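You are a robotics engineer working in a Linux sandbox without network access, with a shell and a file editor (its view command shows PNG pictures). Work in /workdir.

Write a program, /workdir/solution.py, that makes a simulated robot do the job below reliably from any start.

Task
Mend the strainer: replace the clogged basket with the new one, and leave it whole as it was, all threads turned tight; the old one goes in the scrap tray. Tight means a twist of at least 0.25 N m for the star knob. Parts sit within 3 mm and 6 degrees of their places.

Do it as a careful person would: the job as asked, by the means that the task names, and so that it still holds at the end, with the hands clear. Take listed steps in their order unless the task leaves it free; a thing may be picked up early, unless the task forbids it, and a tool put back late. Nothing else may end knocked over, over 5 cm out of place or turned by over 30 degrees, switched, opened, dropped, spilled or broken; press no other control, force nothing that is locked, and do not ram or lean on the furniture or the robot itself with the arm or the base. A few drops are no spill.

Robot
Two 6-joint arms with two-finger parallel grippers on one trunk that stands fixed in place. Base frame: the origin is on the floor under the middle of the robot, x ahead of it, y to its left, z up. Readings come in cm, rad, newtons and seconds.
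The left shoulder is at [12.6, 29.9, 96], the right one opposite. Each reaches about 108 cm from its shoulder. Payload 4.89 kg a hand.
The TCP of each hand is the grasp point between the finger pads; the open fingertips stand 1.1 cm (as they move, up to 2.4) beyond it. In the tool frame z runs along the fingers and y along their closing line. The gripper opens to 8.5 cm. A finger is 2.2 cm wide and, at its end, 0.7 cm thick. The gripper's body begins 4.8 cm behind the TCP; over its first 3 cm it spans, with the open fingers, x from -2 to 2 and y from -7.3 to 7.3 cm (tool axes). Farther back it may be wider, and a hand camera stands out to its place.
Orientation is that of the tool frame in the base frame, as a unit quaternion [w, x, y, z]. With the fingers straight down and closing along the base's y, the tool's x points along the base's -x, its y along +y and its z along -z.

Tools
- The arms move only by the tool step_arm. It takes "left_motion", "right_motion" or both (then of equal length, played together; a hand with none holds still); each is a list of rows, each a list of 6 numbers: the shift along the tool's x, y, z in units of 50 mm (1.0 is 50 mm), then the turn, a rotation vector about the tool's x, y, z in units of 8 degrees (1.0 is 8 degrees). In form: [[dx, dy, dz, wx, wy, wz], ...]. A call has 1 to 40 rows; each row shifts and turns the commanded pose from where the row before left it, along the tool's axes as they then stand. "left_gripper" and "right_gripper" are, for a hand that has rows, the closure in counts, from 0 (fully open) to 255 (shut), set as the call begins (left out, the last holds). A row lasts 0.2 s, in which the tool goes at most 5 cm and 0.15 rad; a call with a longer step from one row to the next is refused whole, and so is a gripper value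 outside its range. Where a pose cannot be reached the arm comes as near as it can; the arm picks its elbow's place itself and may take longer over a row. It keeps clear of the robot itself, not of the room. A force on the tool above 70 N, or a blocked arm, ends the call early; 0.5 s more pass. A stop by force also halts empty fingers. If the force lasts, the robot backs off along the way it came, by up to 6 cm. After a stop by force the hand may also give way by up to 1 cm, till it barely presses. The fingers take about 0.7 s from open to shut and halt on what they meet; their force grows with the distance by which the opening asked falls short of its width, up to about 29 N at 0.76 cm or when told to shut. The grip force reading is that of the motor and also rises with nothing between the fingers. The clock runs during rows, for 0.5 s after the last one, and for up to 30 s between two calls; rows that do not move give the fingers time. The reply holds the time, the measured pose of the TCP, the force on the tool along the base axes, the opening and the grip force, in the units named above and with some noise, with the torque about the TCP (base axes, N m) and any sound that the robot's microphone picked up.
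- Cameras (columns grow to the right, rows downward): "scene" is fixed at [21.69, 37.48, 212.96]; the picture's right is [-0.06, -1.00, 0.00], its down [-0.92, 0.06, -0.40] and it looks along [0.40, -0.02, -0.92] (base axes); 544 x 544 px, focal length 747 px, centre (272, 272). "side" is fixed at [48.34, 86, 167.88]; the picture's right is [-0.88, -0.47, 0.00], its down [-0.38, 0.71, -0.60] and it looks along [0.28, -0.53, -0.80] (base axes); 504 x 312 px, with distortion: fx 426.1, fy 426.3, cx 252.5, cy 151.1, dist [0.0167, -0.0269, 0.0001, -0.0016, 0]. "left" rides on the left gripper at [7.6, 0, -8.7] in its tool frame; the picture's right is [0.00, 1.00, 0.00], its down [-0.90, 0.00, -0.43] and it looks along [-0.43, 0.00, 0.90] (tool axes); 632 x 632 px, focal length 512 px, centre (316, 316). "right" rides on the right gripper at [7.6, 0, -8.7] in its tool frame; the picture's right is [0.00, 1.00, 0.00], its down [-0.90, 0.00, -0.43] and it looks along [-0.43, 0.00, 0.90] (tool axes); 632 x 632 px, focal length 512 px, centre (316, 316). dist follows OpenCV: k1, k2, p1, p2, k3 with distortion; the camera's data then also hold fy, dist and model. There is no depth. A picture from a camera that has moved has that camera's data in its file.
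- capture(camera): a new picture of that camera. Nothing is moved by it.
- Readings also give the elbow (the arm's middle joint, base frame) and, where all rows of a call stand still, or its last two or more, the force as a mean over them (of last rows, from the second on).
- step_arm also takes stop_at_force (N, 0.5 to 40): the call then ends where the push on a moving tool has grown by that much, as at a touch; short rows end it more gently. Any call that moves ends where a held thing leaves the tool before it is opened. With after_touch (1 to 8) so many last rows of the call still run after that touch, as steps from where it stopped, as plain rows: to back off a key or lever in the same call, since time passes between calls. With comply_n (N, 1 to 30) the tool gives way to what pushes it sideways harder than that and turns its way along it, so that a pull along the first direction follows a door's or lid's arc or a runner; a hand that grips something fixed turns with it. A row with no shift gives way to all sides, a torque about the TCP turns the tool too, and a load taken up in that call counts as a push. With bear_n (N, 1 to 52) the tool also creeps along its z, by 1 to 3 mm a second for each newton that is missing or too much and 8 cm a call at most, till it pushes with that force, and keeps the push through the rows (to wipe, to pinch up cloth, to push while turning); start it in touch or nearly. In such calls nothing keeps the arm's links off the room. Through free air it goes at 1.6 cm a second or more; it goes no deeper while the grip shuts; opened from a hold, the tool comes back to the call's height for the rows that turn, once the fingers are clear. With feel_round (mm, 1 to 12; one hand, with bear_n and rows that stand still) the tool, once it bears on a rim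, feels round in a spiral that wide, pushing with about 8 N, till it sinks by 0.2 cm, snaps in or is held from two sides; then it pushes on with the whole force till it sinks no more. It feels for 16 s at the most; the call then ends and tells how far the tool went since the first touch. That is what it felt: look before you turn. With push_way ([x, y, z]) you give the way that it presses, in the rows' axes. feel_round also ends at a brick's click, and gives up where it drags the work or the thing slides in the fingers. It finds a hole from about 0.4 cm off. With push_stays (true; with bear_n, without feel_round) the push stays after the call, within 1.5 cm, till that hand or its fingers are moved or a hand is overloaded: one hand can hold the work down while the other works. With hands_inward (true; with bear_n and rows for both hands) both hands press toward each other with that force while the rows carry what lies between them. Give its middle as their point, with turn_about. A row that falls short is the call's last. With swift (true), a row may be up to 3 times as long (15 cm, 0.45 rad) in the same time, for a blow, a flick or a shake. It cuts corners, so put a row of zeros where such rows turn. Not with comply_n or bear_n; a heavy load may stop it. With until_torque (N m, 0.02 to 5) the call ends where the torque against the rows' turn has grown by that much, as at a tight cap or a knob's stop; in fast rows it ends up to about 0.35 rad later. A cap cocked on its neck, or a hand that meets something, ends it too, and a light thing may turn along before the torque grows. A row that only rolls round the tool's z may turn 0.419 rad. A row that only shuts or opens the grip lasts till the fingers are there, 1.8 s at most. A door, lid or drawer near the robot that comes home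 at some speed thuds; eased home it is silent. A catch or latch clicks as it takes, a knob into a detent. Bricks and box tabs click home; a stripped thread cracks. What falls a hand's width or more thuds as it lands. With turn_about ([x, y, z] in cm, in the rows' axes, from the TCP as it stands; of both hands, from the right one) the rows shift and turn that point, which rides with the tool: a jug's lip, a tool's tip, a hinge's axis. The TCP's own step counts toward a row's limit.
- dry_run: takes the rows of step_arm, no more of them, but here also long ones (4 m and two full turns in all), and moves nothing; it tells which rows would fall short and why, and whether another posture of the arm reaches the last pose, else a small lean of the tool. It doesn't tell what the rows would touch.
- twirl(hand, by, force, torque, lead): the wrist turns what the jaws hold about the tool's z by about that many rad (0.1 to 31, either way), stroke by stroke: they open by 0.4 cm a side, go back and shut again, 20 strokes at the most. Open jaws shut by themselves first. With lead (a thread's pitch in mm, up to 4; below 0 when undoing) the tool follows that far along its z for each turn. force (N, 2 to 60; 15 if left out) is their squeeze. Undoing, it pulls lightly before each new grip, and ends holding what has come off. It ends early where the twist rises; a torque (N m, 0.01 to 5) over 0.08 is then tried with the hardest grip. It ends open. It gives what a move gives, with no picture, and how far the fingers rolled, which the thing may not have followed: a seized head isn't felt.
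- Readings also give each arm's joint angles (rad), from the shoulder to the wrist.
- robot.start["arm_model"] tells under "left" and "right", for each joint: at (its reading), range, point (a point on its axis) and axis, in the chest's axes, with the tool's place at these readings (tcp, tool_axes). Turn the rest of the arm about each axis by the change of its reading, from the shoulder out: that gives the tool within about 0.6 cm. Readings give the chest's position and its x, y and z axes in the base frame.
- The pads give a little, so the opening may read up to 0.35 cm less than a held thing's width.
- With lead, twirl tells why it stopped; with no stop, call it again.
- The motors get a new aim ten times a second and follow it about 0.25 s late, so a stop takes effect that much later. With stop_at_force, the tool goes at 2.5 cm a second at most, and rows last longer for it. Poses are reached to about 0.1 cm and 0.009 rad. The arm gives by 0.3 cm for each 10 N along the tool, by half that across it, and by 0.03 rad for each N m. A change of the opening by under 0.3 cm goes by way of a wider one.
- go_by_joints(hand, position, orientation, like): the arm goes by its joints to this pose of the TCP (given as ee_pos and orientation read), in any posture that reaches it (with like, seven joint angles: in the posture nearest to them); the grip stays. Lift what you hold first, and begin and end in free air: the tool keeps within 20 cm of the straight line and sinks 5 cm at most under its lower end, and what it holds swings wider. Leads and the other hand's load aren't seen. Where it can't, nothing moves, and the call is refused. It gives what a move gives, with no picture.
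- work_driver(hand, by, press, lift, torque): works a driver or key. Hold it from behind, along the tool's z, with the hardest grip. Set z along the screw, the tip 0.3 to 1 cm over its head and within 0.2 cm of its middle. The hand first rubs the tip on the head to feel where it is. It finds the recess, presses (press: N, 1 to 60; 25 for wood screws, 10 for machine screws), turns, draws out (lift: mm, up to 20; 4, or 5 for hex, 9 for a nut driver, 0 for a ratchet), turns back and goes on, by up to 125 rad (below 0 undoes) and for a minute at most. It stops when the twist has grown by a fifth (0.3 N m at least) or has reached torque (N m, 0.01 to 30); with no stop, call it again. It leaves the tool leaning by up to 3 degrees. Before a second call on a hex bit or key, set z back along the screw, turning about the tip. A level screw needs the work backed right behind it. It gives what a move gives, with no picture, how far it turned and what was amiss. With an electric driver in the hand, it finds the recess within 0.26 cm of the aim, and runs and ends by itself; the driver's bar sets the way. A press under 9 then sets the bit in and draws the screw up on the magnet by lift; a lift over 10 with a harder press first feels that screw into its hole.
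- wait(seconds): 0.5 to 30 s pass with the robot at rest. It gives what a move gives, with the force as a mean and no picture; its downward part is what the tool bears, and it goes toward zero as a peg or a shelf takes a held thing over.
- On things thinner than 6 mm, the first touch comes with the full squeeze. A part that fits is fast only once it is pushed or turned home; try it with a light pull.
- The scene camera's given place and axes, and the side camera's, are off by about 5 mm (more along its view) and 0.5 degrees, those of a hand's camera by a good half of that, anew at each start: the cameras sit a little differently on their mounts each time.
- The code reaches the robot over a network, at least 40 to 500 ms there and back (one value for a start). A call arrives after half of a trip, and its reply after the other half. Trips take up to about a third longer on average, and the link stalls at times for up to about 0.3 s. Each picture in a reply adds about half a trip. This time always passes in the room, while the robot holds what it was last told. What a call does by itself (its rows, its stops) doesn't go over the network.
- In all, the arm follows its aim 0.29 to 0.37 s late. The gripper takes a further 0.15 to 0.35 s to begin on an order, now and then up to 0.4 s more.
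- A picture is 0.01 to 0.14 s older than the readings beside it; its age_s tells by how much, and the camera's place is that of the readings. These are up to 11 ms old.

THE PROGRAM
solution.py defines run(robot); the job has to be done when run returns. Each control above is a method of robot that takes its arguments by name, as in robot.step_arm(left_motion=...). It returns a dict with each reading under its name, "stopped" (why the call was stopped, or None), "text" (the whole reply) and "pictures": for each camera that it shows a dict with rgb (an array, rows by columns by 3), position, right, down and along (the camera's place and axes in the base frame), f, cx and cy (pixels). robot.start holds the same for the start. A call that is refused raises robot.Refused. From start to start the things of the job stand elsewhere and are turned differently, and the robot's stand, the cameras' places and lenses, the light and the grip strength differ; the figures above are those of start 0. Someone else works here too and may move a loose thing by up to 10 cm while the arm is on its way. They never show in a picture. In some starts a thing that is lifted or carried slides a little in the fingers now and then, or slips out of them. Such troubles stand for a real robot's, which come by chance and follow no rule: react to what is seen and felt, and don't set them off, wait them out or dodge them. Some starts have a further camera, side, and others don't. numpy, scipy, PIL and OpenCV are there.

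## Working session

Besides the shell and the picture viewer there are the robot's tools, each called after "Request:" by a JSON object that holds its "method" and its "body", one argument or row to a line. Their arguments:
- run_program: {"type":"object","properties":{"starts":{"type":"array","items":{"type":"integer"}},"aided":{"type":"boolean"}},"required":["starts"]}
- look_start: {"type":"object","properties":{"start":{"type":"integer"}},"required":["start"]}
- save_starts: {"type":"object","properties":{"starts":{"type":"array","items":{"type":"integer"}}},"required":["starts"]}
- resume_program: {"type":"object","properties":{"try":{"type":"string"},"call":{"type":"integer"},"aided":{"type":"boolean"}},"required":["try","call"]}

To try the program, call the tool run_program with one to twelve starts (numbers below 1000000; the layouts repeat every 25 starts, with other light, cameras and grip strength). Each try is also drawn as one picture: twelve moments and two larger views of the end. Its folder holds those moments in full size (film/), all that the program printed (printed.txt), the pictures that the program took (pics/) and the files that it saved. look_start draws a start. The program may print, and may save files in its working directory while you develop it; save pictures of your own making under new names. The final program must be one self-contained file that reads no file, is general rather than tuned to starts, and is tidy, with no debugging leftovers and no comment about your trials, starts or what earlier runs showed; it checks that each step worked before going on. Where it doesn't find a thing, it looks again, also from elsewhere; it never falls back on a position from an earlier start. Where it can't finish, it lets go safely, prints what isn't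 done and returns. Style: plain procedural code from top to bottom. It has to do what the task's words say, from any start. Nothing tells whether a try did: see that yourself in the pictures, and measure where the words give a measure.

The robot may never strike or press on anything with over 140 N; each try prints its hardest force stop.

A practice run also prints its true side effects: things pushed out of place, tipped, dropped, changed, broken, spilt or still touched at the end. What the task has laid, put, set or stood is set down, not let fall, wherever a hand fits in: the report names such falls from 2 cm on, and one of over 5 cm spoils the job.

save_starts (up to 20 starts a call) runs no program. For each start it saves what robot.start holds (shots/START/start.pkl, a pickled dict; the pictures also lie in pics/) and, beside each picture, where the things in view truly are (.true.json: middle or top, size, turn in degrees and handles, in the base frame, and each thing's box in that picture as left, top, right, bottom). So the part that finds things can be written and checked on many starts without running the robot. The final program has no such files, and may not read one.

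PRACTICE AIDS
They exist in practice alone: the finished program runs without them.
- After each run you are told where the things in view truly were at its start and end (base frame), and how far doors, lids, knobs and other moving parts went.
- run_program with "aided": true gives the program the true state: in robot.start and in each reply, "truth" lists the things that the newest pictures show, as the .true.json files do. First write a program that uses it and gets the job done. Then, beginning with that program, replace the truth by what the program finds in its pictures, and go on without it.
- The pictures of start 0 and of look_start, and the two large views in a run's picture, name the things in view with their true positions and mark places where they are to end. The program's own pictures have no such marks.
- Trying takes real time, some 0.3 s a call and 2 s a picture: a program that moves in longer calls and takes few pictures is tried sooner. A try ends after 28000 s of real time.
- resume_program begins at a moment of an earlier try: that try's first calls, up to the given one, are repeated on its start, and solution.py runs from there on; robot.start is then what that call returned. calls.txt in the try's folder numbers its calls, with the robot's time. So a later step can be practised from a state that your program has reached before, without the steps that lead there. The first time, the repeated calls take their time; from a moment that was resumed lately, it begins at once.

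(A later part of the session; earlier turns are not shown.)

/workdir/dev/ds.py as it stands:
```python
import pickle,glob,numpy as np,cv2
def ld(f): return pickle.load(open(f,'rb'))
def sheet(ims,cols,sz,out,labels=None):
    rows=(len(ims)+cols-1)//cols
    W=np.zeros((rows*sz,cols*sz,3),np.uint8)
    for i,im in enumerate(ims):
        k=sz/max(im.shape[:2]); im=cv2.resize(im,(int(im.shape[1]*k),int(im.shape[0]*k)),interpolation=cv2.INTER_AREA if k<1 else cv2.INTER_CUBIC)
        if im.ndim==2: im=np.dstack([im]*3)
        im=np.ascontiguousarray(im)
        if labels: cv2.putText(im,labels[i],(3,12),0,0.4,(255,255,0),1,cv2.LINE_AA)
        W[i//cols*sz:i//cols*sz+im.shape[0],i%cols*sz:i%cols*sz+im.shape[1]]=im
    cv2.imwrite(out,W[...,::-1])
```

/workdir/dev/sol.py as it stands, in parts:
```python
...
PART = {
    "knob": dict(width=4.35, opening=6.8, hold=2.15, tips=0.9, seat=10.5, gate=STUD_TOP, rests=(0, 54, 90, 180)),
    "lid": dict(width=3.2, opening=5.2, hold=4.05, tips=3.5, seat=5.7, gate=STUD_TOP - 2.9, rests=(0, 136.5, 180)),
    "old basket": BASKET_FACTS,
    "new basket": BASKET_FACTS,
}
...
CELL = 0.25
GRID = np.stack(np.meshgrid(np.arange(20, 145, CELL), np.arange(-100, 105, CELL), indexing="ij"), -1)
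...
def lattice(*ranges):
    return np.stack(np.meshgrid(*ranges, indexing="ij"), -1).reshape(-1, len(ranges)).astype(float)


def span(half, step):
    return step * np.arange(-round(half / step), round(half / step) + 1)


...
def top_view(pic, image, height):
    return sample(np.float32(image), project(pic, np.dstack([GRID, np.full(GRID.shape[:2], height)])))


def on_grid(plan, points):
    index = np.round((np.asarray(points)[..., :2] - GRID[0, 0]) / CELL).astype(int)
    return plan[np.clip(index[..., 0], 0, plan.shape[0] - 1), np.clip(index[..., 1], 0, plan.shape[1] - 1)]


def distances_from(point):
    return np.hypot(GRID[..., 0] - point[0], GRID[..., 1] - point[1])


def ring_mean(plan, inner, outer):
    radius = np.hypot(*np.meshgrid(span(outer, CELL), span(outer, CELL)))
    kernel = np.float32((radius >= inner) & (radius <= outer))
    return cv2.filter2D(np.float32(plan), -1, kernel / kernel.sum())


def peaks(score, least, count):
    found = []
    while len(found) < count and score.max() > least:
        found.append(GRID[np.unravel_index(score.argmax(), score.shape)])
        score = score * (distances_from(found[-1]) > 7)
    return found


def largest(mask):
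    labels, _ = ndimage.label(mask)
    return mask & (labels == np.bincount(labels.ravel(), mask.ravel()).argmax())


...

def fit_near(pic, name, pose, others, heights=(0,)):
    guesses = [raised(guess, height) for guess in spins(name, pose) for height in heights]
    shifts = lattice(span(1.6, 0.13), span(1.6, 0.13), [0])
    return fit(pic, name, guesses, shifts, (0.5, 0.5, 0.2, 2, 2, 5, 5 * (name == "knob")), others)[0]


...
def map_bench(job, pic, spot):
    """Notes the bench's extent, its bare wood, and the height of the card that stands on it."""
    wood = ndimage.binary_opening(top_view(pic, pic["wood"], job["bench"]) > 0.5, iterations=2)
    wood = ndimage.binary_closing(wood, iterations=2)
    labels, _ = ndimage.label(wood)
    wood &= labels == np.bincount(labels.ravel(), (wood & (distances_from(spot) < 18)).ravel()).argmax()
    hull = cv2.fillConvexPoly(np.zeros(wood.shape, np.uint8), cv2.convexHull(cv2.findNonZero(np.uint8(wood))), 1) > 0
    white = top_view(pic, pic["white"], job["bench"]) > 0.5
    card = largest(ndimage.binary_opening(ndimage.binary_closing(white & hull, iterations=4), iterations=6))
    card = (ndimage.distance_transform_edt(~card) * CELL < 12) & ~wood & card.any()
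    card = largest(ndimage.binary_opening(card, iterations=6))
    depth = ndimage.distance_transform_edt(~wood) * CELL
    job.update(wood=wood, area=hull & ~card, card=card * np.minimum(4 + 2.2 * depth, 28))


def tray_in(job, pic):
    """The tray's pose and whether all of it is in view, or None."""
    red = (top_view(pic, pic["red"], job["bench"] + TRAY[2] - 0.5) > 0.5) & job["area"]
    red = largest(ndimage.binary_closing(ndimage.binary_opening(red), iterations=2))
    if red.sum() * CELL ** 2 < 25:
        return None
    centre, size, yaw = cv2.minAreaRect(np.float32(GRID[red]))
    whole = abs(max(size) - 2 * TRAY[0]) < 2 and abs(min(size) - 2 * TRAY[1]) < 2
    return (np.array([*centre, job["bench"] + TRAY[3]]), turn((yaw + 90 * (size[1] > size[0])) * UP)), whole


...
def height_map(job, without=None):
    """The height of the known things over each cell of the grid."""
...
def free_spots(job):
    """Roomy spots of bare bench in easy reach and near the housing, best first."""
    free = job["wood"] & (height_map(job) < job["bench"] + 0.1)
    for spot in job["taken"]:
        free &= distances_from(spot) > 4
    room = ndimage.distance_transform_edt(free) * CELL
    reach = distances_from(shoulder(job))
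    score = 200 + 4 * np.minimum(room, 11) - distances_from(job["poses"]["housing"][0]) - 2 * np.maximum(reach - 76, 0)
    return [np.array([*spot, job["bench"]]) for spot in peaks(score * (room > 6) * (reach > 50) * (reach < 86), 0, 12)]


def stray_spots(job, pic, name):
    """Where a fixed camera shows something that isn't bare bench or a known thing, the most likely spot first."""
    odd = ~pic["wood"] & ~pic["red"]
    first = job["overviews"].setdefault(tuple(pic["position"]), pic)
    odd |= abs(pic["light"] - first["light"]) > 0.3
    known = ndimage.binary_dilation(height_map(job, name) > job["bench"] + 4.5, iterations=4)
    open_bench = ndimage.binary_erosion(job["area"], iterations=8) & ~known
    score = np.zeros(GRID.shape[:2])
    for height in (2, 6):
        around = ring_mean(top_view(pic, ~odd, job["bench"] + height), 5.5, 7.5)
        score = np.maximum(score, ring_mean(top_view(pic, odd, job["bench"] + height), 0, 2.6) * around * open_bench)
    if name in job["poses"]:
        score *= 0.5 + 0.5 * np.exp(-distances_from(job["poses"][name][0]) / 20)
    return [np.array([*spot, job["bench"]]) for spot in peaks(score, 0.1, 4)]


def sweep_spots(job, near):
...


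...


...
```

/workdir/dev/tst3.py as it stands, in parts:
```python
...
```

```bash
    """Spots from which the hand's camera covers the bench in reach, nearest first."""
    spots = lattice(np.arange(40, 120, 14), np.arange(-90, 100, 14), [job["bench"]])
    spots = [spot for spot in spots[on_grid(job["area"], spots)] if 40 < apart(spot, shoulder(job)) < 105]
    return sorted(spots, key=lambda spot: apart(spot, near))


# ---------------------------------------------------------------- finding things

def seat(job, name):
    return raised(job["poses"]["housing"], PART[name]["seat"])


def assembled(job, pose):
    job["bench"] = pose[0][2]
    job["poses"] = {"housing": pose}
    job["poses"].update({name: seat(job, name) for name in ("old basket", "lid", "knob")})


def measure_housing(job, spot):
    """Finds the housing near the spot and views it from five sides, which also calibrates the hand's camera."""
    pic = look_at(job, [*spot, job["bench"] + 13], 14)
    guesses = [(np.array([*spot, job["bench"] + height]), turn(yaw * UP)) for yaw in range(0, 180, 6) for height in span(2, 2)]
    cover = {name: (np.array([*spot, job["bench"] + PART[name]["seat"]]), LEVEL) for name in ("lid", "knob")}
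    quality, pose = fit(pic, "housing", guesses, lattice(span(4.5, 0.3), span(4.5, 0.3), [0]), (1, 1, 1.5, 0, 0, 0, 4), cover, count=6)[0]
    if quality < GOOD_FIT - 0.1:
        return False
    assembled(job, pose)
    pics, seen = [], []
    for swing, tilt, distance in ((None, 0, 0), (80, 0, 9), (0, 30, 9), (-80, 0, 9), (0, 0, 7)):
        if swing is not None:
            pic = look_at(job, pose[0] + 13 * UP, distance, swing, tilt)
        quality, shown = fit(pic, "housing", [raised(pose, height) for height in span(0.8, 0.4)],
                             lattice(span(1.6, 0.13), span(1.6, 0.13), [0]), (0.5, 0.5, 0.5, 1, 1, 1, 0), job["poses"])[0]
        if quality > GOOD_FIT:
            pics.append(pic)
            seen.append(shown)
    if len(pics) < 4:
        return False
    quality, pose, mount = refine(pics, "housing", pose, (1, 1, 1, 0, 0, 0, 3) + (0.4,) * 3 + (0.5,) * 3, job["poses"], seen=seen)
    trace("calib", len(pics), quality, pose[0], mount)
    if quality < GOOD_FIT:
        return False
    job["mount"] = job["mount"] + mount
    assembled(job, pose)
    return True


def survey(job):
    """Clears the cameras' view, maps the bench, chooses the arm nearer to the housing and measures the housing."""
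    for hand in ("left", "right"):
        use_hand(job, hand)
        go_to_rest(job)
    for camera in fixed_cameras(job) * 2:
        pic = overview(job, camera)
        for spot in housing_spots(pic, job["bench"]):
            use_hand(job, min(("left", "right"), key=lambda hand: apart(spot, shoulder(job, hand))))
            map_bench(job, pic, spot)
            if measure_housing(job, spot):
                job["tray"] = (tray_in(job, pic) or [None])[0]
                job["overviews"][tuple(pic["position"])] = pic
                for stray in stray_spots(job, pic, "new basket")[:1]:
                    job["poses"]["new basket"] = stray, LEVEL
                return
            go_to_rest(job)
    raise LookupError("the housing wasn't found")


def places_to_look(job, name, near):
    """Where it was last, from three sides; then what the fixed cameras show; then all over the bench."""
    if near is not None:
        for swing in (0, 70, -70):
            yield np.array([near[0], near[1], job["bench"]]), swing
    for camera in fixed_cameras(job):
        go_to_rest(job)
        pic = overview(job, camera)
        spots = [tray[0] for tray, _ in filter(None, [tray_in(job, pic)])] if name == "tray" else stray_spots(job, pic, name)
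        yield from ((spot, 0) for spot in spots)
    yield from ((spot, 0) for spot in sweep_spots(job, job["poses"]["housing"][0] if near is None else near))


def find_tray(job):
    for spot, swing in places_to_look(job, "tray", job["tray"] and job["tray"][0]):
        for _ in range(3):
            try:
                pic = look_at(job, spot, 26, swing)
                found = tray_in(job, dict(pic, **colours(pic)))
            except RuntimeError:
                break
            if found is None:
                break
            job["tray"], spot = found[0], found[0][0]
            if found[1]:
                return
    raise LookupError("the scrap tray wasn't found")


def on_stud(job, pose):
    return apart(pose[0], job["poses"]["housing"][0]) < 1.5 and lean(pose) < 35


def recognise(job, pic, name, guess):
    """The part's pose if the picture shows it near the guess, else None."""
    heights = np.arange(-0.8, 1.0, 0.4) if on_stud(job, guess) else [0]
    quality, pose = fit_near(pic, name, guess, job["poses"], heights)
    trace("near", name, quality, pose[0], lean(pose), pic=pic, show=(name, pose))
    if quality < GOOD_FIT:
        return None
    job["poses"][name] = pose
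    return pose


def look_closely(job, name, guess):
    top = np.array([*middle(name, guess)[:2], extent(name, guess)[1]])
    pic = look_at(job, top, 9, width=PART[name]["opening"] if on_stud(job, guess) else 8.5)
    return recognise(job, pic, name, guess)


def sightings(job, pic, name, spot):
    """Poses at which the picture may show the part: on the housing, or resting on the bench round the spot."""
    found = []
    if apart(spot, job["poses"]["housing"][0]) < 15:
        site = seat(job, name)
        found.append(fit_near(pic, name, site, job["poses"], np.arange(0, 1.2 if name == "knob" else 3.5, 0.4)))
    spots = spot + lattice(span(8, 8), span(8, 8), [0])
    found += fit_anywhere(pic, name, spots, [0], job["poses"])
    if max(quality for quality, _ in found) < GOOD_FIT + 0.1:
        found += fit_anywhere(pic, name, spots, PART[name]["rests"][1:], job["poses"])
    others = [middle(n, pose) for n, pose in job["poses"].items() if n not in (name, "housing") and not on_stud(job, pose)]
    found = [(quality, pose) for quality, pose in found if quality > GOOD_FIT - 0.1 and on_grid(job["area"], pose[0])
             and all(apart(middle(name, pose), other) > 3 for other in others)]
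    trace("wide", name, [(q, p[0], lean(p)) for q, p in sorted(found, key=lambda f: -f[0])[:2]], pic=pic)
    return [pose for _, pose in sorted(found, key=lambda f: -f[0])[:2]]


def find(job, name):
    """The part's pose, as seen from close by."""
    last = job["poses"].get(name)
    if last is not None and not job["dropped"]:
        try:
            pose = look_closely(job, name, last)
            if pose is not None:
                return pose
        except RuntimeError:
            pass
    job["dropped"] = False
    job["poses"].pop(name, None)
    for spot, swing in places_to_look(job, name, last and middle(name, last)):
        try:
            for guess in sightings(job, look_at(job, spot, 24, swing, width=8.5), name, spot):
                pose = look_closely(job, name, guess)
                if pose is not None:
                    return pose
        except RuntimeError:
            continue
    raise LookupError(f"the {name} wasn't found")


# ---------------------------------------------------------------- taking and setting down

def righting_tilt(grip):
    """The tilt of the tool at which a part held like this stands upright."""
    return np.degrees(np.arctan2(-grip[1][0, 2], -grip[1][2, 2]))


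def holding_pose(name, grip, spot, yaw, rest=0):
    """The tool's pose at which the held part rests on the spot, with its axis at that lean."""
    axes = tool_axes(yaw, (righting_tilt(grip) + rest + 180) % 360 - 180)
    if rest == 0:
        axes = turn(np.degrees(np.cross(axes @ grip[1][:, 2], UP))) @ axes
    return resting(name, axes @ grip[1], spot)[0] - axes @ grip[0], axes


def serves(job, name, grip, goal):
    """Whether a part held like this can be brought to its goal without a change of grip."""
    if goal == "bench":
        return True
    spot = job["tray"][0] if goal == "tray" else seat(job, name)[0]
    limit = 50 if goal == "tray" else 5 if name == "knob" else 26
    pose = holding_pose(name, grip, spot, heading(job, spot))
    lifted = raised(pose, job["bench"] + STUD_TOP + 1.1 - spot[2] if goal == "housing" else 5)
    return abs(righting_tilt(grip)) < limit and in_reach(job, pose) and in_reach(job, lifted)


def choose_grasp(job, name, pose, goal):
    """The tool's pose for grasping: clear of everything, as nearly along the part's axis as the arm can."""
    facts, axis, heights = PART[name], pose[1][:, 2], height_map(job, name)
    ahead, upright = heading(job, pose[0]), lean(pose) < 20
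    if upright or lean(pose) > 170:
        yaws = ahead + span(105, 15)
    else:
        yaws = np.degrees(np.arctan2(axis[1], axis[0])) + np.array([0, 180])
    hold = pose[0] + axis * (facts["hold"] if upright or name != "new basket" and name != "old basket" else 4.8)
    floor = pose[0][2] + facts["tips"] if upright else extent(name, pose)[0] + 0.3
    options = []
    for yaw in yaws:
        swing = abs((yaw - ahead + 180) % 360 - 180)
        for tilt in span(55, 5) if swing < 140 else []:
            axes = tool_axes(yaw, tilt)
            if on_stud(job, pose):
                axes = turn(np.degrees(np.cross(UP, axis)) * (lean(pose) > 3)) @ axes
            t = np.radians(tilt)
            back = fingertip(facts["width"]) + (floor + 1.1 * abs(np.sin(t)) - hold[2]) / np.cos(t)
            grasp = backed((hold, axes), max(back, 0))
            if back > fingertip(facts["width"]) - 0.3 or not in_reach(job, grasp) or not in_reach(job, backed(grasp, 4.5)):
                continue
            if on_stud(job, pose) and not in_reach(job, raised(grasp, job["bench"] + STUD_TOP + 1.1 - pose[0][2])):
                continue
            room = min(clearance(job, grasp, width, heights) for width in (facts["width"], facts["opening"]))
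            if room < 0.1:
                continue
            aside = min(clearance(job, (grasp[0] + shift, axes), 8.5, heights) for shift in lattice((-1, 1), (-1, 1), [0]))
            grip = compose(inverse(grasp), pose)
            cost = abs(righting_tilt(grip)) + 0.3 * abs(tilt) + 0.1 * swing + 15 * (aside < 0)
            options.append((cost + 60 * (not serves(job, name, grip, goal)), grasp))
    if not options:
        raise RuntimeError("the hand can't get round it")
    return min(options, key=lambda option: option[0])[1]


def reach_round(job, name, pose, goal):
    """Brings the open fingers round the part, looking on the way that it stays where it was."""
    width = PART[name]["opening"] if on_stud(job, pose) or name == "lid" else min(PART[name]["opening"] + 0.8, 8.5)
    grasp = choose_grasp(job, name, pose, goal)
    trace("grasp", name, grasp[0], "tilt", angle_between(grasp[1][:, 2], -UP))
    for distance in (4.5, 0):
        if distance:
            travel(job, backed(grasp, distance), width)
        elif move(job, grasp, step=0.5, stop_at_force=8):
            raise RuntimeError("the fingers met something")
        seen = recognise(job, hand_picture(job), name, pose)
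        if seen is None or np.linalg.norm(middle(name, seen) - middle(name, pose)) > 0.5:
            raise RuntimeError("it has moved")
        grasp, pose = (grasp[0] + middle(name, seen) - middle(name, pose), grasp[1]), seen
    move(job, grasp)
    settle(job, grasp, 0.1)
    return pose


def note_grip(job, name, pose):
    if abs(opening(job) - PART[name]["width"]) > 0.45:
        raise RuntimeError("the fingers didn't close on it")
    job["held"], job["grip"] = name, compose(inverse(tool_pose(job)), pose)
    job["grip"][0][1] = 0


def lift(job):
    """Lifts the held part, gently while it is on the stud, and sees how it sits in the fingers."""
    start = job["aim"]
    top = raised(start, max(travel_height(job, start[1]) - start[0][2], 1))
    if on_stud(job, compose(start, job["grip"])):
        if move(job, top, step=0.5, stop_at_force=25):
            raise RuntimeError("it sticks on the stud")
    else:
        move(job, raised(start, 1.5), drawn_in(job, top), step=1.5)


def measure_grip(job):
    """Sees how the part sits in the fingers; returns the picture, or None if that can't be made out."""
    name, tool, pic = job["held"], tool_pose(job), hand_picture(job)
    quality, pose = fit_held(pic, name, tool, job["grip"], job["poses"])
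    trace("held", name, quality, pose[0], lean(pose), compose(inverse(tool), pose)[0], pic=pic, show=(name, pose))
    if quality < GOOD_FIT:
        return None
    job["grip"], job["poses"][name] = compose(inverse(tool), pose), pose
    return pic


def release(job):
    name, job["held"] = job["held"], None
    job["poses"][name] = compose(tool_pose(job), job["grip"])
    move(job, width=PART[name]["opening"])
    move(job, drawn_in(job, backed(job["aim"], 6)), step=1.5)


def height_over(job, spot):
    return extent(job["held"], compose(tool_pose(job), job["grip"]))[0] - spot[2]


def choose_setting(job, spots):
    """The spot, yaw and lean for setting the held part down, as upright as this grip allows."""
    name, grip, heights = job["held"], job["grip"], height_map(job)
    for rest in sorted(PART[name]["rests"] + tuple(-r for r in PART[name]["rests"]), key=abs):
        for spot in spots:
            for swing in (0, 30, -30, 60, -60, 90, -90) if rest == 0 else (90, -90, 60, -60, 30, -30, 0):
                yaw = heading(job, spot) + swing
                pose = holding_pose(name, grip, spot, yaw, rest)
                if angle_between(pose[1][:, 2], -UP) < 62 and usable(job, pose, PART[name]["opening"], heights):
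                    if in_reach(job, raised(pose, 5)):
                        return spot, yaw, rest
    raise RuntimeError("there is no place in reach to set it down")


def set_down(job, goal):
    """Sets the held part on the bench or in the tray, and lets go once it touches."""
    name = job["held"]
    for _ in range(4):
        spot, yaw, rest = choose_setting(job, [job["tray"][0]] if goal == "tray" else free_spots(job))
        pose = holding_pose(name, job["grip"], spot, yaw, rest)
        trace("set", name, spot, "rest", rest, "tilt", angle_between(pose[1][:, 2], -UP))
        travel(job, drawn_in(job, raised(pose, 9)))
        pic = measure_grip(job)
        if goal == "tray" and pic is not None:
            tray = tray_in(job, dict(pic, **colours(pic)))
            if tray is None or not over_tray(job, tray[0][0], -3.5):
                raise RuntimeError("the tray has moved")
        pose = holding_pose(name, job["grip"], spot, yaw, rest)
        move(job, raised(pose, 4.5), step=1.5)
        if not move(job, raised(pose, 0.8), step=0.5, stop_at_force=5):
            move(job, raised(pose, -1.0), step=0.2, stop_at_force=4)
        trace("down", height_over(job, spot))
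        if height_over(job, spot) < 1.2:
            return release(job)
        job["taken"].append(spot)
        move(job, drawn_in(job, raised(job["aim"], 5)))
    raise RuntimeError("something is in the way of setting it down")


def line_up(job, height):
    """Brings the held part onto the stud's axis at that height over the bench, as one picture shows both."""
    name, pic = job["held"], measure_grip(job)
    if pic is None:
        raise RuntimeError("it can't be seen how it sits in the fingers")
    quality, housing, _ = refine([pic], "housing", job["poses"]["housing"], (0.1, 0.1, 0, 0, 0, 0, 0.3), job["poses"])
    trace("housing", quality, housing[0] - job["poses"]["housing"][0])
    axis = housing[0] if quality > GOOD_FIT else job["poses"]["housing"][0]
    if abs(righting_tilt(job["grip"])) > (8 if name == "knob" else 32):
        raise RuntimeError("it has swung in the fingers")
    pose = holding_pose(name, job["grip"], axis + height * UP, heading(job, axis))
    move(job, pose, step=0.5)
    return pose


def slip_on(job):
    """Lowers the held part over the stud to its seat; the knob, to where its thread starts."""
    name, bench = job["held"], job["bench"]
    facts, site = PART[name], job["poses"]["housing"][0]
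    home = STUD_TOP - 0.35 if name == "knob" else facts["seat"]
    travel(job, holding_pose(name, job["grip"], site + (STUD_TOP + 1.1) * UP, heading(job, site)))
    height = STUD_TOP + 0.8
    if name != "knob":
        settle(job, line_up(job, height), 0.1)
        height = facts["gate"] + 0.6 if name == "lid" else facts["seat"] + 1.5
        if move(job, raised(job["aim"], height - STUD_TOP - 0.8), step=0.5, stop_at_force=5):
            move(job, raised(job["aim"], 0.8), step=0.5)
            height = height_over(job, site)
    for attempt in range(4):
        pose = line_up(job, height)
        settle(job, pose, 0.05)
        trace("lined", tool_pose(job)[0] - pose[0])
        move(job, raised(pose, home - 0.6 - height), step=0.2, stop_at_force=5)
        trace("touch", height_over(job, site) - home, tool_pose(job)[0] - pose[0], job["reply"][job["hand"] + "_force"])
        if height_over(job, site) > home + 0.2 and attempt:
            move(job, bear_n=8, feel_round=3, push_way=(job["aim"][1].T @ -UP).tolist())
            job["aim"] = tool_pose(job)
            trace("felt", height_over(job, site) - home, job["reply"]["text"][-200:])
        if height_over(job, site) < home + 0.2:
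            return
        move(job, raised(job["aim"], 0.7), step=0.5)
        height = height_over(job, site)
    raise RuntimeError("it doesn't go down to its seat")


def twirl(job, **options):
    job["reply"] = job["robot"].twirl(hand=job["hand"], **options)
    job["aim"] = tool_pose(job)
    trace("twirl", job["aim"][0], job["reply"]["stopped"], job["reply"]["text"].split("\n")[-2:])
    return job["reply"]["stopped"] or ""


def unscrew(job):
    """Turns the knob, which the fingers are round, off its thread and holds it."""
    job["tight"], options = False, dict(force=30)
    for _ in range(6):
        stopped = twirl(job, by=-31, lead=-PITCH, **options)
        if "come off" in stopped:
            return note_grip(job, "knob", (tool_pose(job)[0] - 3.4 * UP, LEVEL))
        if stopped:
            options = dict(force=60, torque=1.5)
    raise RuntimeError("it hasn't come off its thread")


def tighten(job):
    """Turns the knob, which the fingers are round, down its thread until the twist has risen."""
    job["held"], job["poses"]["knob"] = None, seat(job, "knob")
    for _ in range(6):
        stopped = twirl(job, by=31, lead=PITCH, force=20, torque=TIGHT)
        if stopped:
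            job["tight"] = "torque asked" in stopped
            break
        if recognise(job, hand_picture(job), "knob", seat(job, "knob")) is None:
            break
        pose = job["poses"]["knob"][0] + 3.2 * UP, job["aim"][1]
        move(job, pose, step=0.3)
    move(job, raised(job["aim"], 4), step=1.5)


def free_hand(job):
    """After a setback: sets down what is held, opens the hand and lifts it clear."""
    for _ in range(3):
        try:
            if job["held"]:
                lift(job)
                set_down(job, "bench")
                return
            take_reply(job, job["robot"].wait(seconds=1.5))
            move(job, width=max(opening(job), 7.2))
            move(job, drawn_in(job, backed(job["aim"], 5)), step=1.0)
            return
        except RuntimeError as trouble:
            print(f"While freeing the hand: {trouble}.")
    if job["held"]:
        move(job, raised(job["aim"], -height_over(job, job["bench"] * UP) - 1), step=0.5, stop_at_force=5)
        release(job)


# ---------------------------------------------------------------- the job

def in_place(job, name, pose, goal):
    site = job["poses"]["housing"][0]
    if goal == "bench":
        return apart(middle(name, pose), site) > 5
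    if goal == "tray":
        return over_tray(job, middle(name, pose), -2) and extent(name, pose)[0] < job["bench"] + 1.2
    off = pose[0] - seat(job, name)[0]
    return apart(pose[0], site) < 0.22 and abs(off[2]) < 0.25 and lean(pose) < 3.5 and (name != "knob" or job["tight"])


def bring(job, name, goal):
    """Brings a part to the bench, the tray or its seat in the housing, and returns once it is seen there."""
    for _ in range(12):
        try:
            if goal == "tray":
                find_tray(job)
            pose = find(job, name)
            if in_place(job, name, pose, goal):
                return
            screwed_on = name == "knob" and on_stud(job, pose)
            pose = reach_round(job, name, pose, goal)
            if screwed_on and goal == "housing" and not job["tight"]:
                tighten(job)
                continue
            if screwed_on:
                unscrew(job)
            else:
                move(job, width=0)
                note_grip(job, name, pose)
            lift(job)
            if not serves(job, name, job["grip"], goal):
                set_down(job, "bench")
            elif goal != "housing":
                set_down(job, goal)
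            else:
                slip_on(job)
                if name == "knob":
                    tighten(job)
                else:
                    release(job)
        except (RuntimeError, job["robot"].Refused) as trouble:
            print(f"The {name}: {trouble}; trying again.")
            free_hand(job)
    raise LookupError(f"the {name} couldn't be brought to the {goal}")


def run(robot):
    job = dict(robot=robot, reply=robot.start, bench=BENCH_GUESS, mount=np.zeros(6), poses={}, tray=None,
               held=None, tight=False, dropped=False, taken=[], overviews={})
    TRACE["job"] = job
    steps = [("knob", "bench"), ("lid", "bench"), ("old basket", "tray"),
             ("new basket", "housing"), ("lid", "housing"), ("knob", "housing")]
    try:
        survey(job)
        while steps:
            trace("==", *steps[0])
            bring(job, *steps[0])
            steps.pop(0)
        print("The strainer is mended.")
    except (LookupError, RuntimeError, robot.Refused) as trouble:
        print(f"Stopped: {trouble}. Not done: " + ", ".join(f"{name} to the {goal}" for name, goal in steps) + ".")
        free_hand(job)
    go_to_rest(job)
E
cat > trace.py <<'E'


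TRACE = {"n": 0}


def trace(*items, pic=None, show=None):
    def text(x):
        if isinstance(x, np.ndarray): return "[" + " ".join("%.2f" % v for v in x.ravel()) + "]"
        if isinstance(x, (float, np.floating)): return "%.2f" % x
        if isinstance(x, (list, tuple)): return "(" + " ".join(text(v) for v in x) + ")"
        return str(x)
    job = TRACE["job"]
    tag = ""
    if pic is not None:
        import pickle
        TRACE["n"] += 1
        tag = " #%d" % TRACE["n"]
        keep = {k: v for k, v in pic.items() if k in ("position", "axes", "f", "cx", "cy")}
        keep["png"] = cv2.imencode(".png", pic["rgb"])[1]
        pickle.dump(dict(pic=keep, show=show, tool=tool_pose(job), opening=opening(job), poses=dict(job["poses"]), text=" ".join(text(x) for x in items), bench=job["bench"]), open("t%03d.pkl" % TRACE["n"], "wb"))
    with open("trace.txt", "a") as f:
        f.write("%5.0f %s%s\n" % (job["reply"]["clock"], " ".join(text(x) for x in items), tag))
E
python - <<'E'
s=open('part2.py').read()
s=s.replace('''        job["held"] = None
        raise RuntimeError("it slipped''','''        job["held"], job["dropped"] = None, True
        raise RuntimeError("it slipped''')
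s=s.replace('''            print(f"The {name}: {trouble}; trying again.")
''','''            print(f"The {name}: {trouble}; trying again.")
            trace("!!", trouble)
''')
open('part2.py','w').write(s)
E
cat part1.py part2.py trace.py > sol.py
cat > tst3.py <<'E'
from ds import *
from sol import *
import json,types,sol
sol.trace=lambda *a,**k:None
ims=[];labs=[]
items=[(f.split('/')[2],ld(f)['pictures']['scene'],{t['name']:t for t in (lambda t:t if isinstance(t,list) else t['things'])(json.load(open(glob.glob(f[:-9]+'pics/*scene*.true.json')[0])))},ld(f)) for f in sorted(glob.glob('../shots/*/start.pkl'),key=lambda f:int(f.split('/')[2]))]
items=[('r'+f.split('/')[2][9:],ld(f)['pic'],ld(f)['truth'],items[0][3]) for f in sorted(glob.glob('../runs/009*/01_survey.pkl'))]+items
for k,raw,T,st in items:
    job=dict(robot=types.SimpleNamespace(start=st),reply=st,bench=74.,poses={},tray=None,held=None,taken=[],overviews={})
    pic=dict(prepare(raw),**colours(raw)); hs=housing_spots(pic,74.)
    c=lambda n:np.array(T[n]['centre']) if n in T else np.full(3,np.nan)
    if not hs: print(k,'no housing'); continue
    job['hand']=min(('left','right'),key=lambda h:apart(hs[0],shoulder(job,h)))
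    map_bench(job,pic,hs[0]); assembled(job,(np.array([*hs[0],74.]),turn([0,0,T['strainer housing']['yaw']])))
    tr=tray_in(job,pic); job['tray']=tr and tr[0]
    ss=stray_spots(job,pic,'new basket')
    if ss: job['poses']['new basket']=ss[0],LEVEL
    fs=free_spots(job)
    print(k,len(hs),'H %.1f'%apart(hs[0],c('strainer housing')),'T',tr and '%.1f %s'%(apart(tr[0][0],c('scrap tray')),tr[1]),'B',['%.1f'%apart(s,c('basket')) for s in ss],len(fs))
    im=np.uint8(top_view(pic,pic['rgb'],74.)*(0.55+0.45*job['area'][...,None])); h=height_map(job)-74
    im[...,2]=np.where(h>0.1,np.clip(100+h*6,0,255),im[...,2]); im=np.ascontiguousarray(im)
    for i,s in enumerate(fs[:3]): cv2.circle(im,tuple(np.int32((s[:2]-GRID[0,0])/CELL)[::-1]),12-3*i,(0,255,0),2)
    ims.append(im[60:480,150:720][::-1,::-1]); labs.append(k)
sheet(ims[:30],6,325,'/tmp/v/a.png',labs)
E
python tst3.py
```

```text
r1 3 H 1.6 T nan True B ['1.6', '23.9', '39.7', '18.0'] 12
r15 3 H 1.1 T nan True B ['32.6', '3.4', '39.4', '36.3'] 12
r8 3 H 1.0 T nan True B ['0.5', '24.9', '22.4', '26.3'] 12
r9 3 H 1.1 T nan True B ['2.5', '42.7', '37.3', '20.5'] 12
0 3 H 0.2 T nan False B ['0.1', '23.3', '29.7', '27.7'] 12
1 3 H 1.6 T nan True B ['1.6', '23.9', '51.9', '39.7'] 12
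2 3 H 0.9 T nan True B ['0.1', '32.2', '24.8', '61.7'] 12
3 3 H 0.4 T nan True B ['1.3', '52.3', '23.9', '50.7'] 12
4 3 H 1.8 T nan True B ['1.9', '27.3', '32.6', '55.1'] 12
5 3 H 0.6 T 0.3 True B ['0.1', '45.8', '26.6', '52.8'] 12
6 3 H 0.8 T nan True B ['0.6', '35.9', '65.1', '41.9'] 12
7 3 H 0.8 T 1.3 True B ['2.0', '75.1', '19.4', '22.8'] 12
8 3 H 1.0 T nan True B ['0.7', '24.9', '22.4', '21.2'] 12
9 3 H 1.0 T nan True B ['2.2', '42.5', '26.5', '36.9'] 12
10 3 H 1.2 T 0.8 True B ['0.7', '54.3', '23.4', '15.4'] 12
11 3 H 0.4 T nan True B ['0.4', '36.2', '18.9', '17.6'] 12
12 3 H 1.0 T nan True B ['1.3', '43.2', '40.4', '19.4'] 12
13 3 H 0.3 T nan False B ['0.8', '51.0', '51.0', '29.7'] 12
14 3 H 1.3 T 0.4 True B ['0.7', '51.3', '30.3', '22.3'] 12
15 3 H 1.1 T nan True B ['32.3', '3.2', '39.4', '36.3'] 12
16 3 H 1.2 T 1.3 True B ['1.7', '62.3', '36.9', '40.4'] 12
17 3 H 0.2 T nan True B ['0.5', '26.2', '54.1', '33.6'] 12
18 3 H 1.8 T nan True B ['1.2', '19.9', '72.8', '20.4'] 12
19 3 H 0.9 T nan True B ['0.3', '21.1', '37.0', '16.6'] 12
20 3 H 1.6 T nan True B ['1.5', '66.3', '27.3', '42.9'] 12
21 3 H 1.1 T 1.0 True B ['1.0', '66.8', '72.6', '28.4'] 12
22 3 H 0.7 T nan True B ['0.6', '49.5', '24.5', '51.7'] 12
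23 3 H 1.5 T 0.7 True B ['1.3', '40.9', '17.9', '19.4'] 12
24 3 H 0.8 T 0.8 True B ['0.9', '57.9', '26.9', '52.0'] 12
125 3 H 1.3 T nan False B ['1.0', '23.3', '19.5', '31.2'] 12
226 3 H 1.5 T nan True B ['1.9', '52.6', '25.5', '40.6'] 12
327 3 H 1.4 T 1.8 True B ['3.9', '56.7', '56.7', '47.5'] 12
428 3 H 0.4 T nan True B ['0.7', '52.8', '49.8', '23.9'] 12
529 3 H 0.9 T nan True B ['0.7', '64.7', '34.7', '29.1'] 12
630 3 H 0.3 T 0.4 True B ['0.3', '50.3', '26.0', '20.1'] 12
731 3 H 1.2 T nan True B ['0.9', '35.9', '53.2', '22.9'] 12
832 3 H 0.8 T nan True B ['0.4', '28.6', '21.8', '48.0'] 12
933 3 H 1.4 T nan True B ['1.5', '58.3', '23.3', '27.6'] 12
1034 3 H 0.6 T nan True B ['0.4', '35.4', '44.0', '12.4'] 12
1135 3 H 0.3 T 3.4 False B ['0.7', '52.6', '52.0', '22.8'] 12
1236 3 H 1.6 T 1.7 True B ['1.7', '51.3', '48.6', '21.4'] 12
1337 3 H 1.2 T nan True B ['1.0', '9.9', '17.0', '33.2'] 12
1438 3 H 1.6 T 1.5 True B ['1.2', '50.6', '28.4', '24.5'] 12
1539 3 H 1.3 T nan True B ['1.1', '22.9', '30.6', '29.9'] 12
1640 3 H 0.3 T 0.8 True B ['0.5', '38.3', '31.7', '34.2'] 10
1741 3 H 0.5 T 0.3 True B ['0.6', '53.6', '36.9', '63.2'] 12
1842 3 H 1.3 T nan True B ['1.4', '25.6', '24.2', '34.1'] 12
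1943 3 H 0.8 T nan True B ['1.0', '18.0', '25.8', '44.0'] 12
2044 3 H 1.8 T nan True B ['2.1', '19.8', '26.5', '54.5'] 12
```

View /tmp/v/a.png

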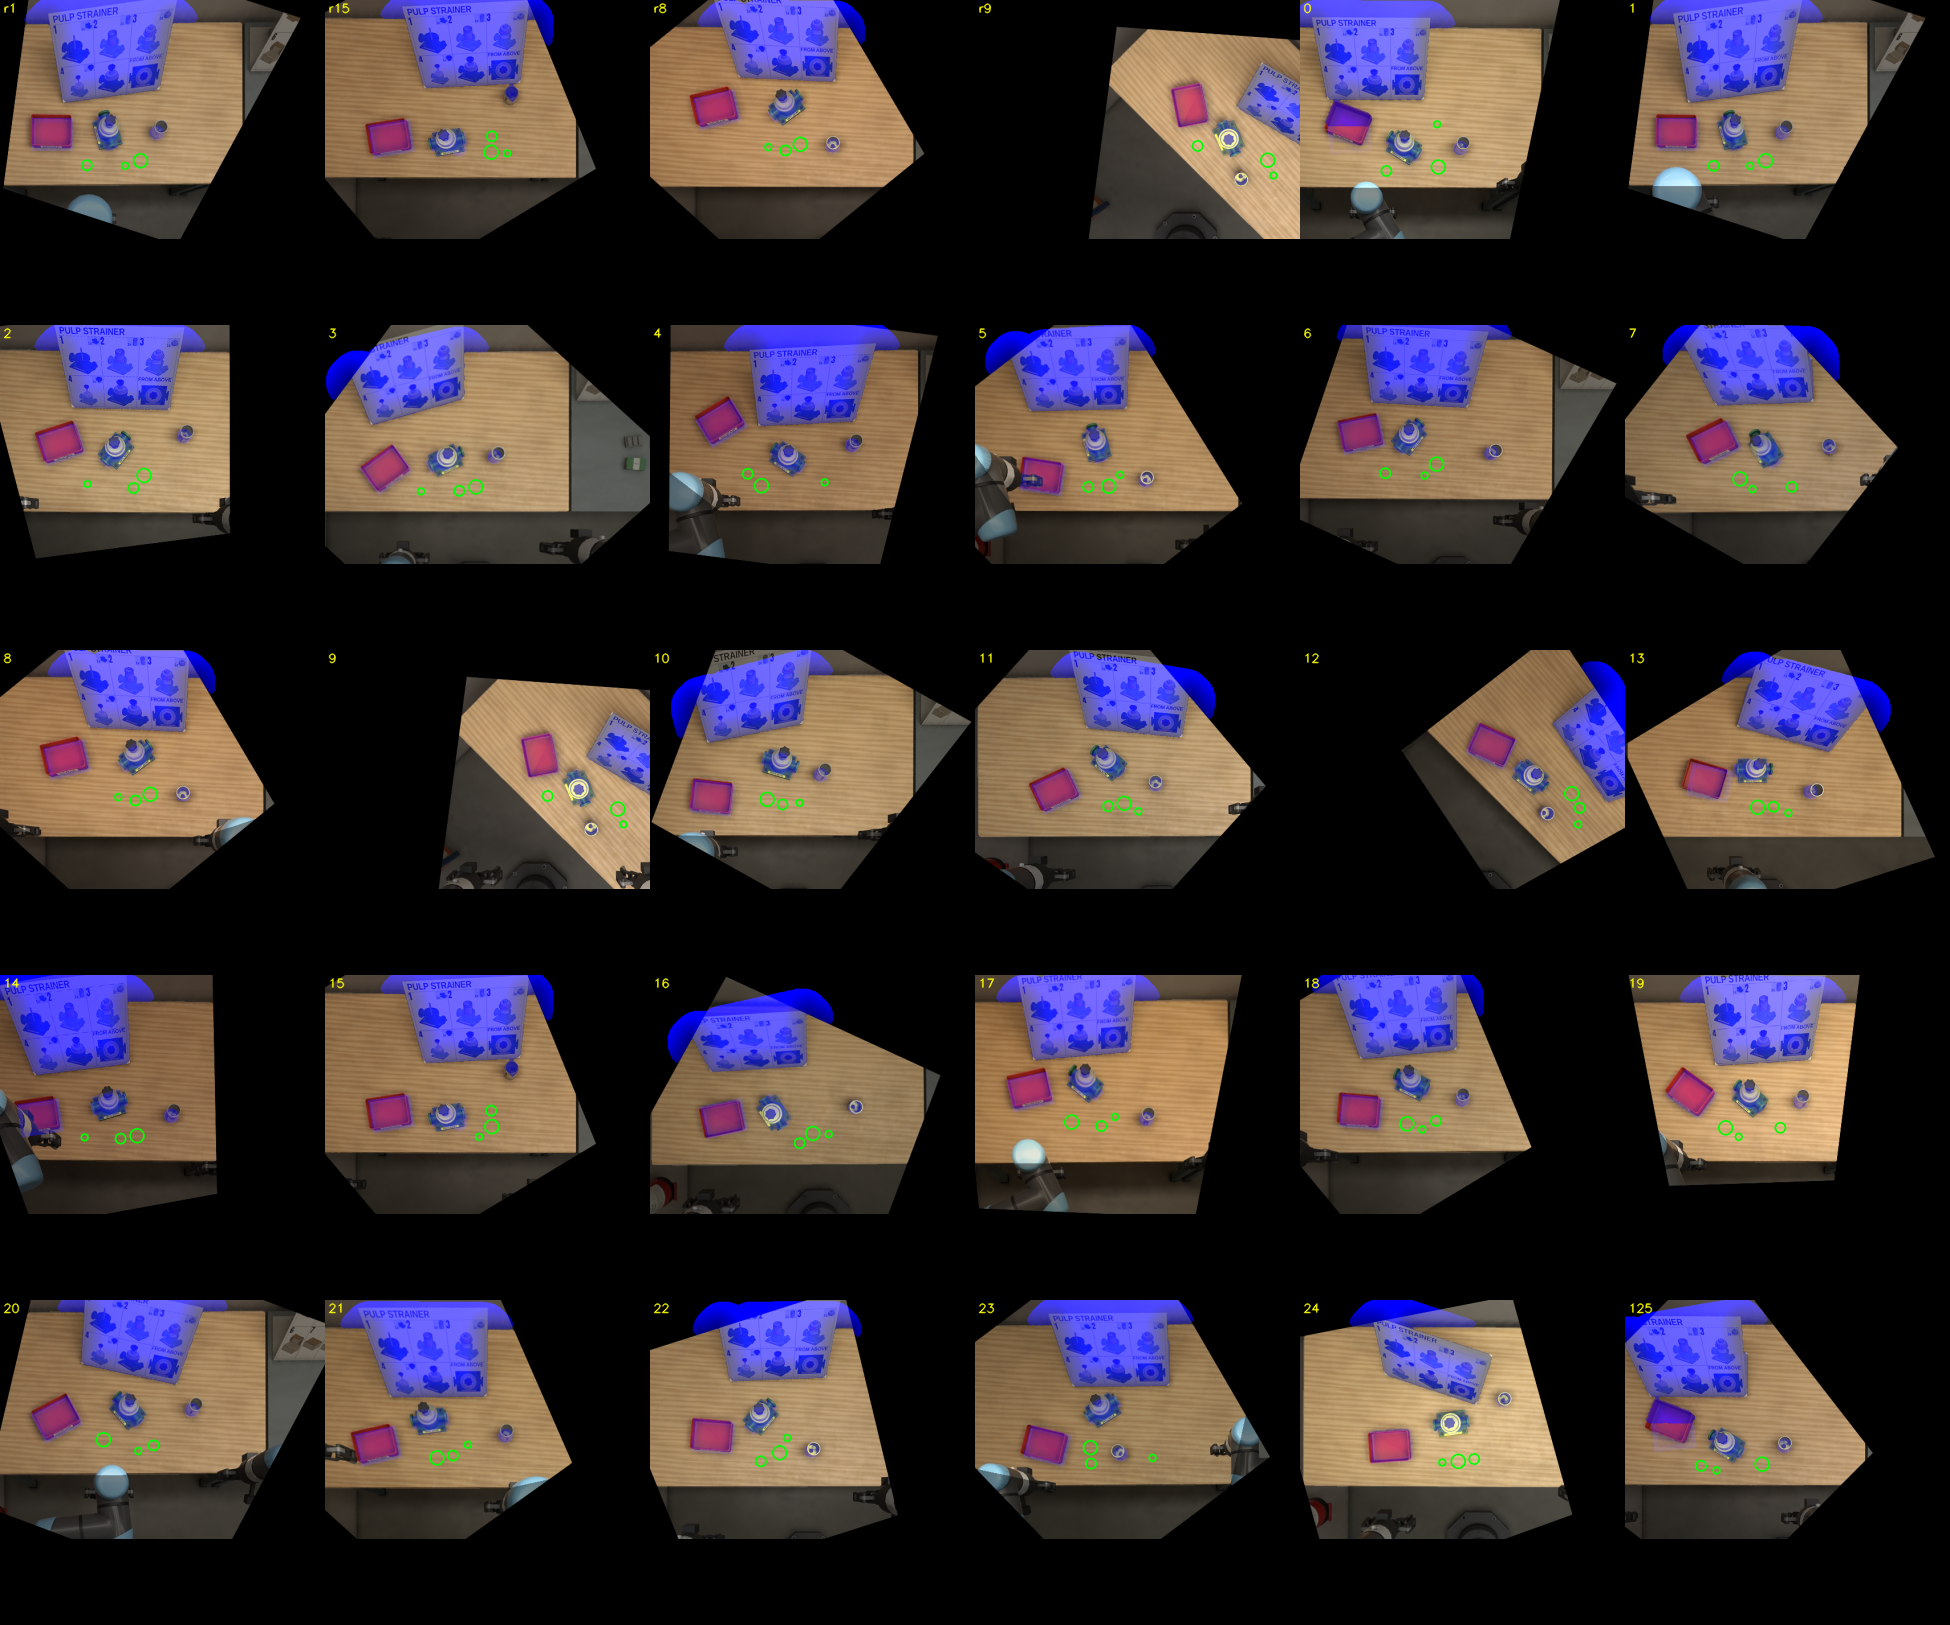

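```bash
cd /workdir/dev; python - <<'E'
s=open('part2.py').read()
a=s.index('    hull = cv2.fillConvexPoly(np.zeros(wood.shape'); b=s.index('def tray_in')
s=s[:a]+'''    bench = hull(wood)
    white = ndimage.binary_closing((top_view(pic, pic["white"], job["bench"]) > 0.5) & bench, iterations=4)
    core = hull(largest(room_in(ndimage.binary_fill_holes(white)) > 4))
    card = (room_in(~core) < np.where(bench, 5, 16)) & ~wood & core.any()
    job.update(wood=wood, area=bench & ~card, card=card * np.minimum(4 + 2.2 * room_in(~wood), 28))


'''+s[b:]
s=s.replace("room = ndimage.distance_transform_edt(free) * CELL","room = room_in(free)")
a=s.index('    odd = ~pic["wood"] & ~pic["red"]'); b=s.index('def sweep_spots')
s=s[:a]+'''    first = job["overviews"].setdefault(tuple(pic["position"]), pic)
    odd = top_view(pic, ~pic["wood"] | (abs(pic["light"] - first["light"]) > 0.3), job["bench"]) > 0.5
    heights = height_map(job, name) - job["bench"]
    slant = (pic["position"][:2] - GRID) / (pic["position"][2] - job["bench"])
    hidden = np.any([on_grid(heights, GRID + z * slant) > z + 0.1 for z in range(14)], 0)
    odd &= room_in(job["area"] & ~hidden) > 1.5
    score = ring_mean(odd, 0, 2.6) * (1 - ring_mean(odd, 5.5, 7.5))
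    if name in job["poses"]:
        score *= 0.5 + 0.5 * np.exp(-distances_from(job["poses"][name][0]) / 20)
    return [np.array([*(spot + PART[name]["hold"] * on_grid(slant, spot)), job["bench"]]) for spot in peaks(score, 0.15, 4)]


'''+s[b:]
s=s.replace('''        yield from ((spot, 0) for spot in spots)
''','''        yield from ((spot, 0) for spot in spots)
    if job["tray"] is not None:
        yield job["tray"][0], 0
''')
s=s.replace('''    heights = np.arange(-0.8, 1.0, 0.4) if on_stud(job, guess) else [0]
    quality, pose = fit_near(pic, name, guess, job["poses"], heights)''','''    reach, heights = (1.2, span(0.8, 0.4)) if on_stud(job, guess) else (3.5, [0])
    quality, pose = fit_near(pic, name, guess, reach, heights, job["poses"])''')
s=s.replace('''fit_near(pic, name, site, job["poses"], np.arange(0, 1.2 if name == "knob" else 3.5, 0.4))''','''fit_near(pic, name, site, 1.2, np.arange(0, 1.3 if name == "knob" else 3.5, 0.4), job["poses"])''')
open('part2.py','w').write(s)
s=open('part1.py').read()
s=s.replace('''def fit_near(pic, name, pose, others, heights=(0,)):''','''def fit_near(pic, name, pose, reach, heights, others):''').replace("lattice(span(1.6, 0.13), span(1.6, 0.13), [0])","lattice(span(reach, 0.13), span(reach, 0.13), [0])")
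s=s.replace('''def largest(mask):''','''def room_in(mask):
    return ndimage.distance_transform_edt(mask) * CELL


def hull(mask):
    if not mask.any():
        return mask
    return cv2.fillConvexPoly(np.uint8(mask), cv2.convexHull(cv2.findNonZero(np.uint8(mask))), 1) > 0


def largest(mask):''')
open('part1.py','w').write(s)
s=open('tst3.py').read().replace("c('scrap tray')","T['scrap']['top']").replace("sheet(ims[:30],6,325,","sheet([ims[i] for i in (1,3,4,9,16,17,18,20,28,29,31,44)],4,480,").replace(",labs)",")")
open('tst3.py','w').write(s)
E
cat part1.py part2.py trace.py > sol.py; python tst3.py
```

```text
r1 3 H 1.6 T 0.5 True B ['1.3'] 12
r15 3 H 1.1 T 1.3 True B ['1.7'] 12
r8 3 H 1.0 T 0.4 True B ['0.6'] 12
r9 3 H 1.1 T 1.0 True B ['1.6'] 12
0 3 H 0.2 T 0.7 True B ['0.6', '44.0'] 12
1 3 H 1.6 T 0.5 True B ['1.3', '52.8', '44.3', '46.8'] 12
2 3 H 0.9 T 0.8 True B ['0.4', '70.9'] 12
3 3 H 0.4 T 1.0 True B ['1.3'] 12
4 3 H 1.8 T 1.7 True B ['1.8', '55.1', '68.1', '60.5'] 12
5 3 H 0.6 T 0.3 True B ['0.2', '68.5', '57.6', '56.9'] 12
6 3 H 0.8 T 0.7 True B ['0.4'] 12
7 3 H 0.8 T 1.3 True B ['0.9', '75.7', '19.5', '69.5'] 12
8 3 H 1.0 T 0.4 True B ['0.6', '20.3', '75.1', '24.7'] 12
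9 3 H 1.0 T 1.0 True B ['1.6', '24.4', '38.2', '39.3'] 12
10 3 H 1.2 T 0.8 True B ['0.3', '54.7', '33.9'] 12
11 3 H 0.4 T 0.6 True B ['0.2', '34.3'] 12
12 3 H 1.0 T 1.3 True B ['1.1'] 12
13 3 H 0.3 T 3.1 False B ['1.1', '54.6', '53.5'] 12
14 3 H 1.3 T 0.4 True B ['0.3', '50.8', '71.7', '57.3'] 12
15 3 H 1.1 T 1.3 True B ['1.7'] 12
16 3 H 1.2 T 1.3 True B ['1.6'] 12
17 3 H 0.2 T 0.8 True B ['0.2', '55.3', '48.1', '50.3'] 12
18 3 H 1.8 T 1.5 True B ['1.2', '70.1'] 12
19 3 H 0.9 T 0.5 True B ['0.1', '55.6'] 12
20 3 H 1.6 T 0.7 True B ['1.3', '43.2', '30.1'] 12
21 3 H 1.1 T 1.0 True B ['0.8', '68.1', '81.3', '79.1'] 12
22 3 H 0.7 T 0.4 True B ['0.4'] 12
23 3 H 1.5 T 0.7 True B ['1.0', '43.0', '40.3', '49.5'] 12
24 3 H 0.8 T 0.8 True B ['1.1'] 12
125 3 H 1.3 T 0.8 True B ['0.5'] 12
226 3 H 1.5 T 2.1 True B ['2.2', '44.3', '35.7', '37.3'] 12
327 3 H 1.4 T 1.8 True B ['2.2', '52.0', '61.9', '55.9'] 12
428 3 H 0.4 T 0.9 True B ['0.5', '30.4'] 12
529 3 H 0.9 T 0.5 True B ['0.3'] 12
630 3 H 0.3 T 0.4 True B ['0.4', '18.6'] 12
731 3 H 1.2 T 0.5 True B ['0.9'] 12
832 3 H 0.8 T 0.2 True B ['0.2'] 12
933 3 H 1.4 T 1.5 True B ['1.7', '25.4', '28.5', '20.9'] 12
1034 3 H 0.6 T 0.7 True B ['0.8', '47.9', '32.4', '43.2'] 12
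1135 3 H 0.3 T 3.4 False B ['0.9', '42.0', '55.3', '49.6'] 12
1236 3 H 1.6 T 1.7 True B ['1.5'] 12
1337 3 H 1.2 T 1.4 True B ['1.3', '31.4'] 12
1438 3 H 1.6 T 1.5 True B ['1.3'] 12
1539 3 H 1.3 T 0.8 True B ['1.0', '13.9', '10.1', '17.1'] 12
1640 3 H 0.3 T 0.8 True B ['33.5', '1.4', '63.8'] 9
1741 3 H 0.5 T 0.3 True B ['0.4', '53.1', '70.7', '60.4'] 12
1842 3 H 1.3 T 1.5 True B ['1.8', '74.6'] 12
1943 3 H 0.8 T 0.4 True B ['1.0'] 12
2044 3 H 1.8 T 1.2 True B ['1.6', '66.3', '60.9', '72.7'] 12
```

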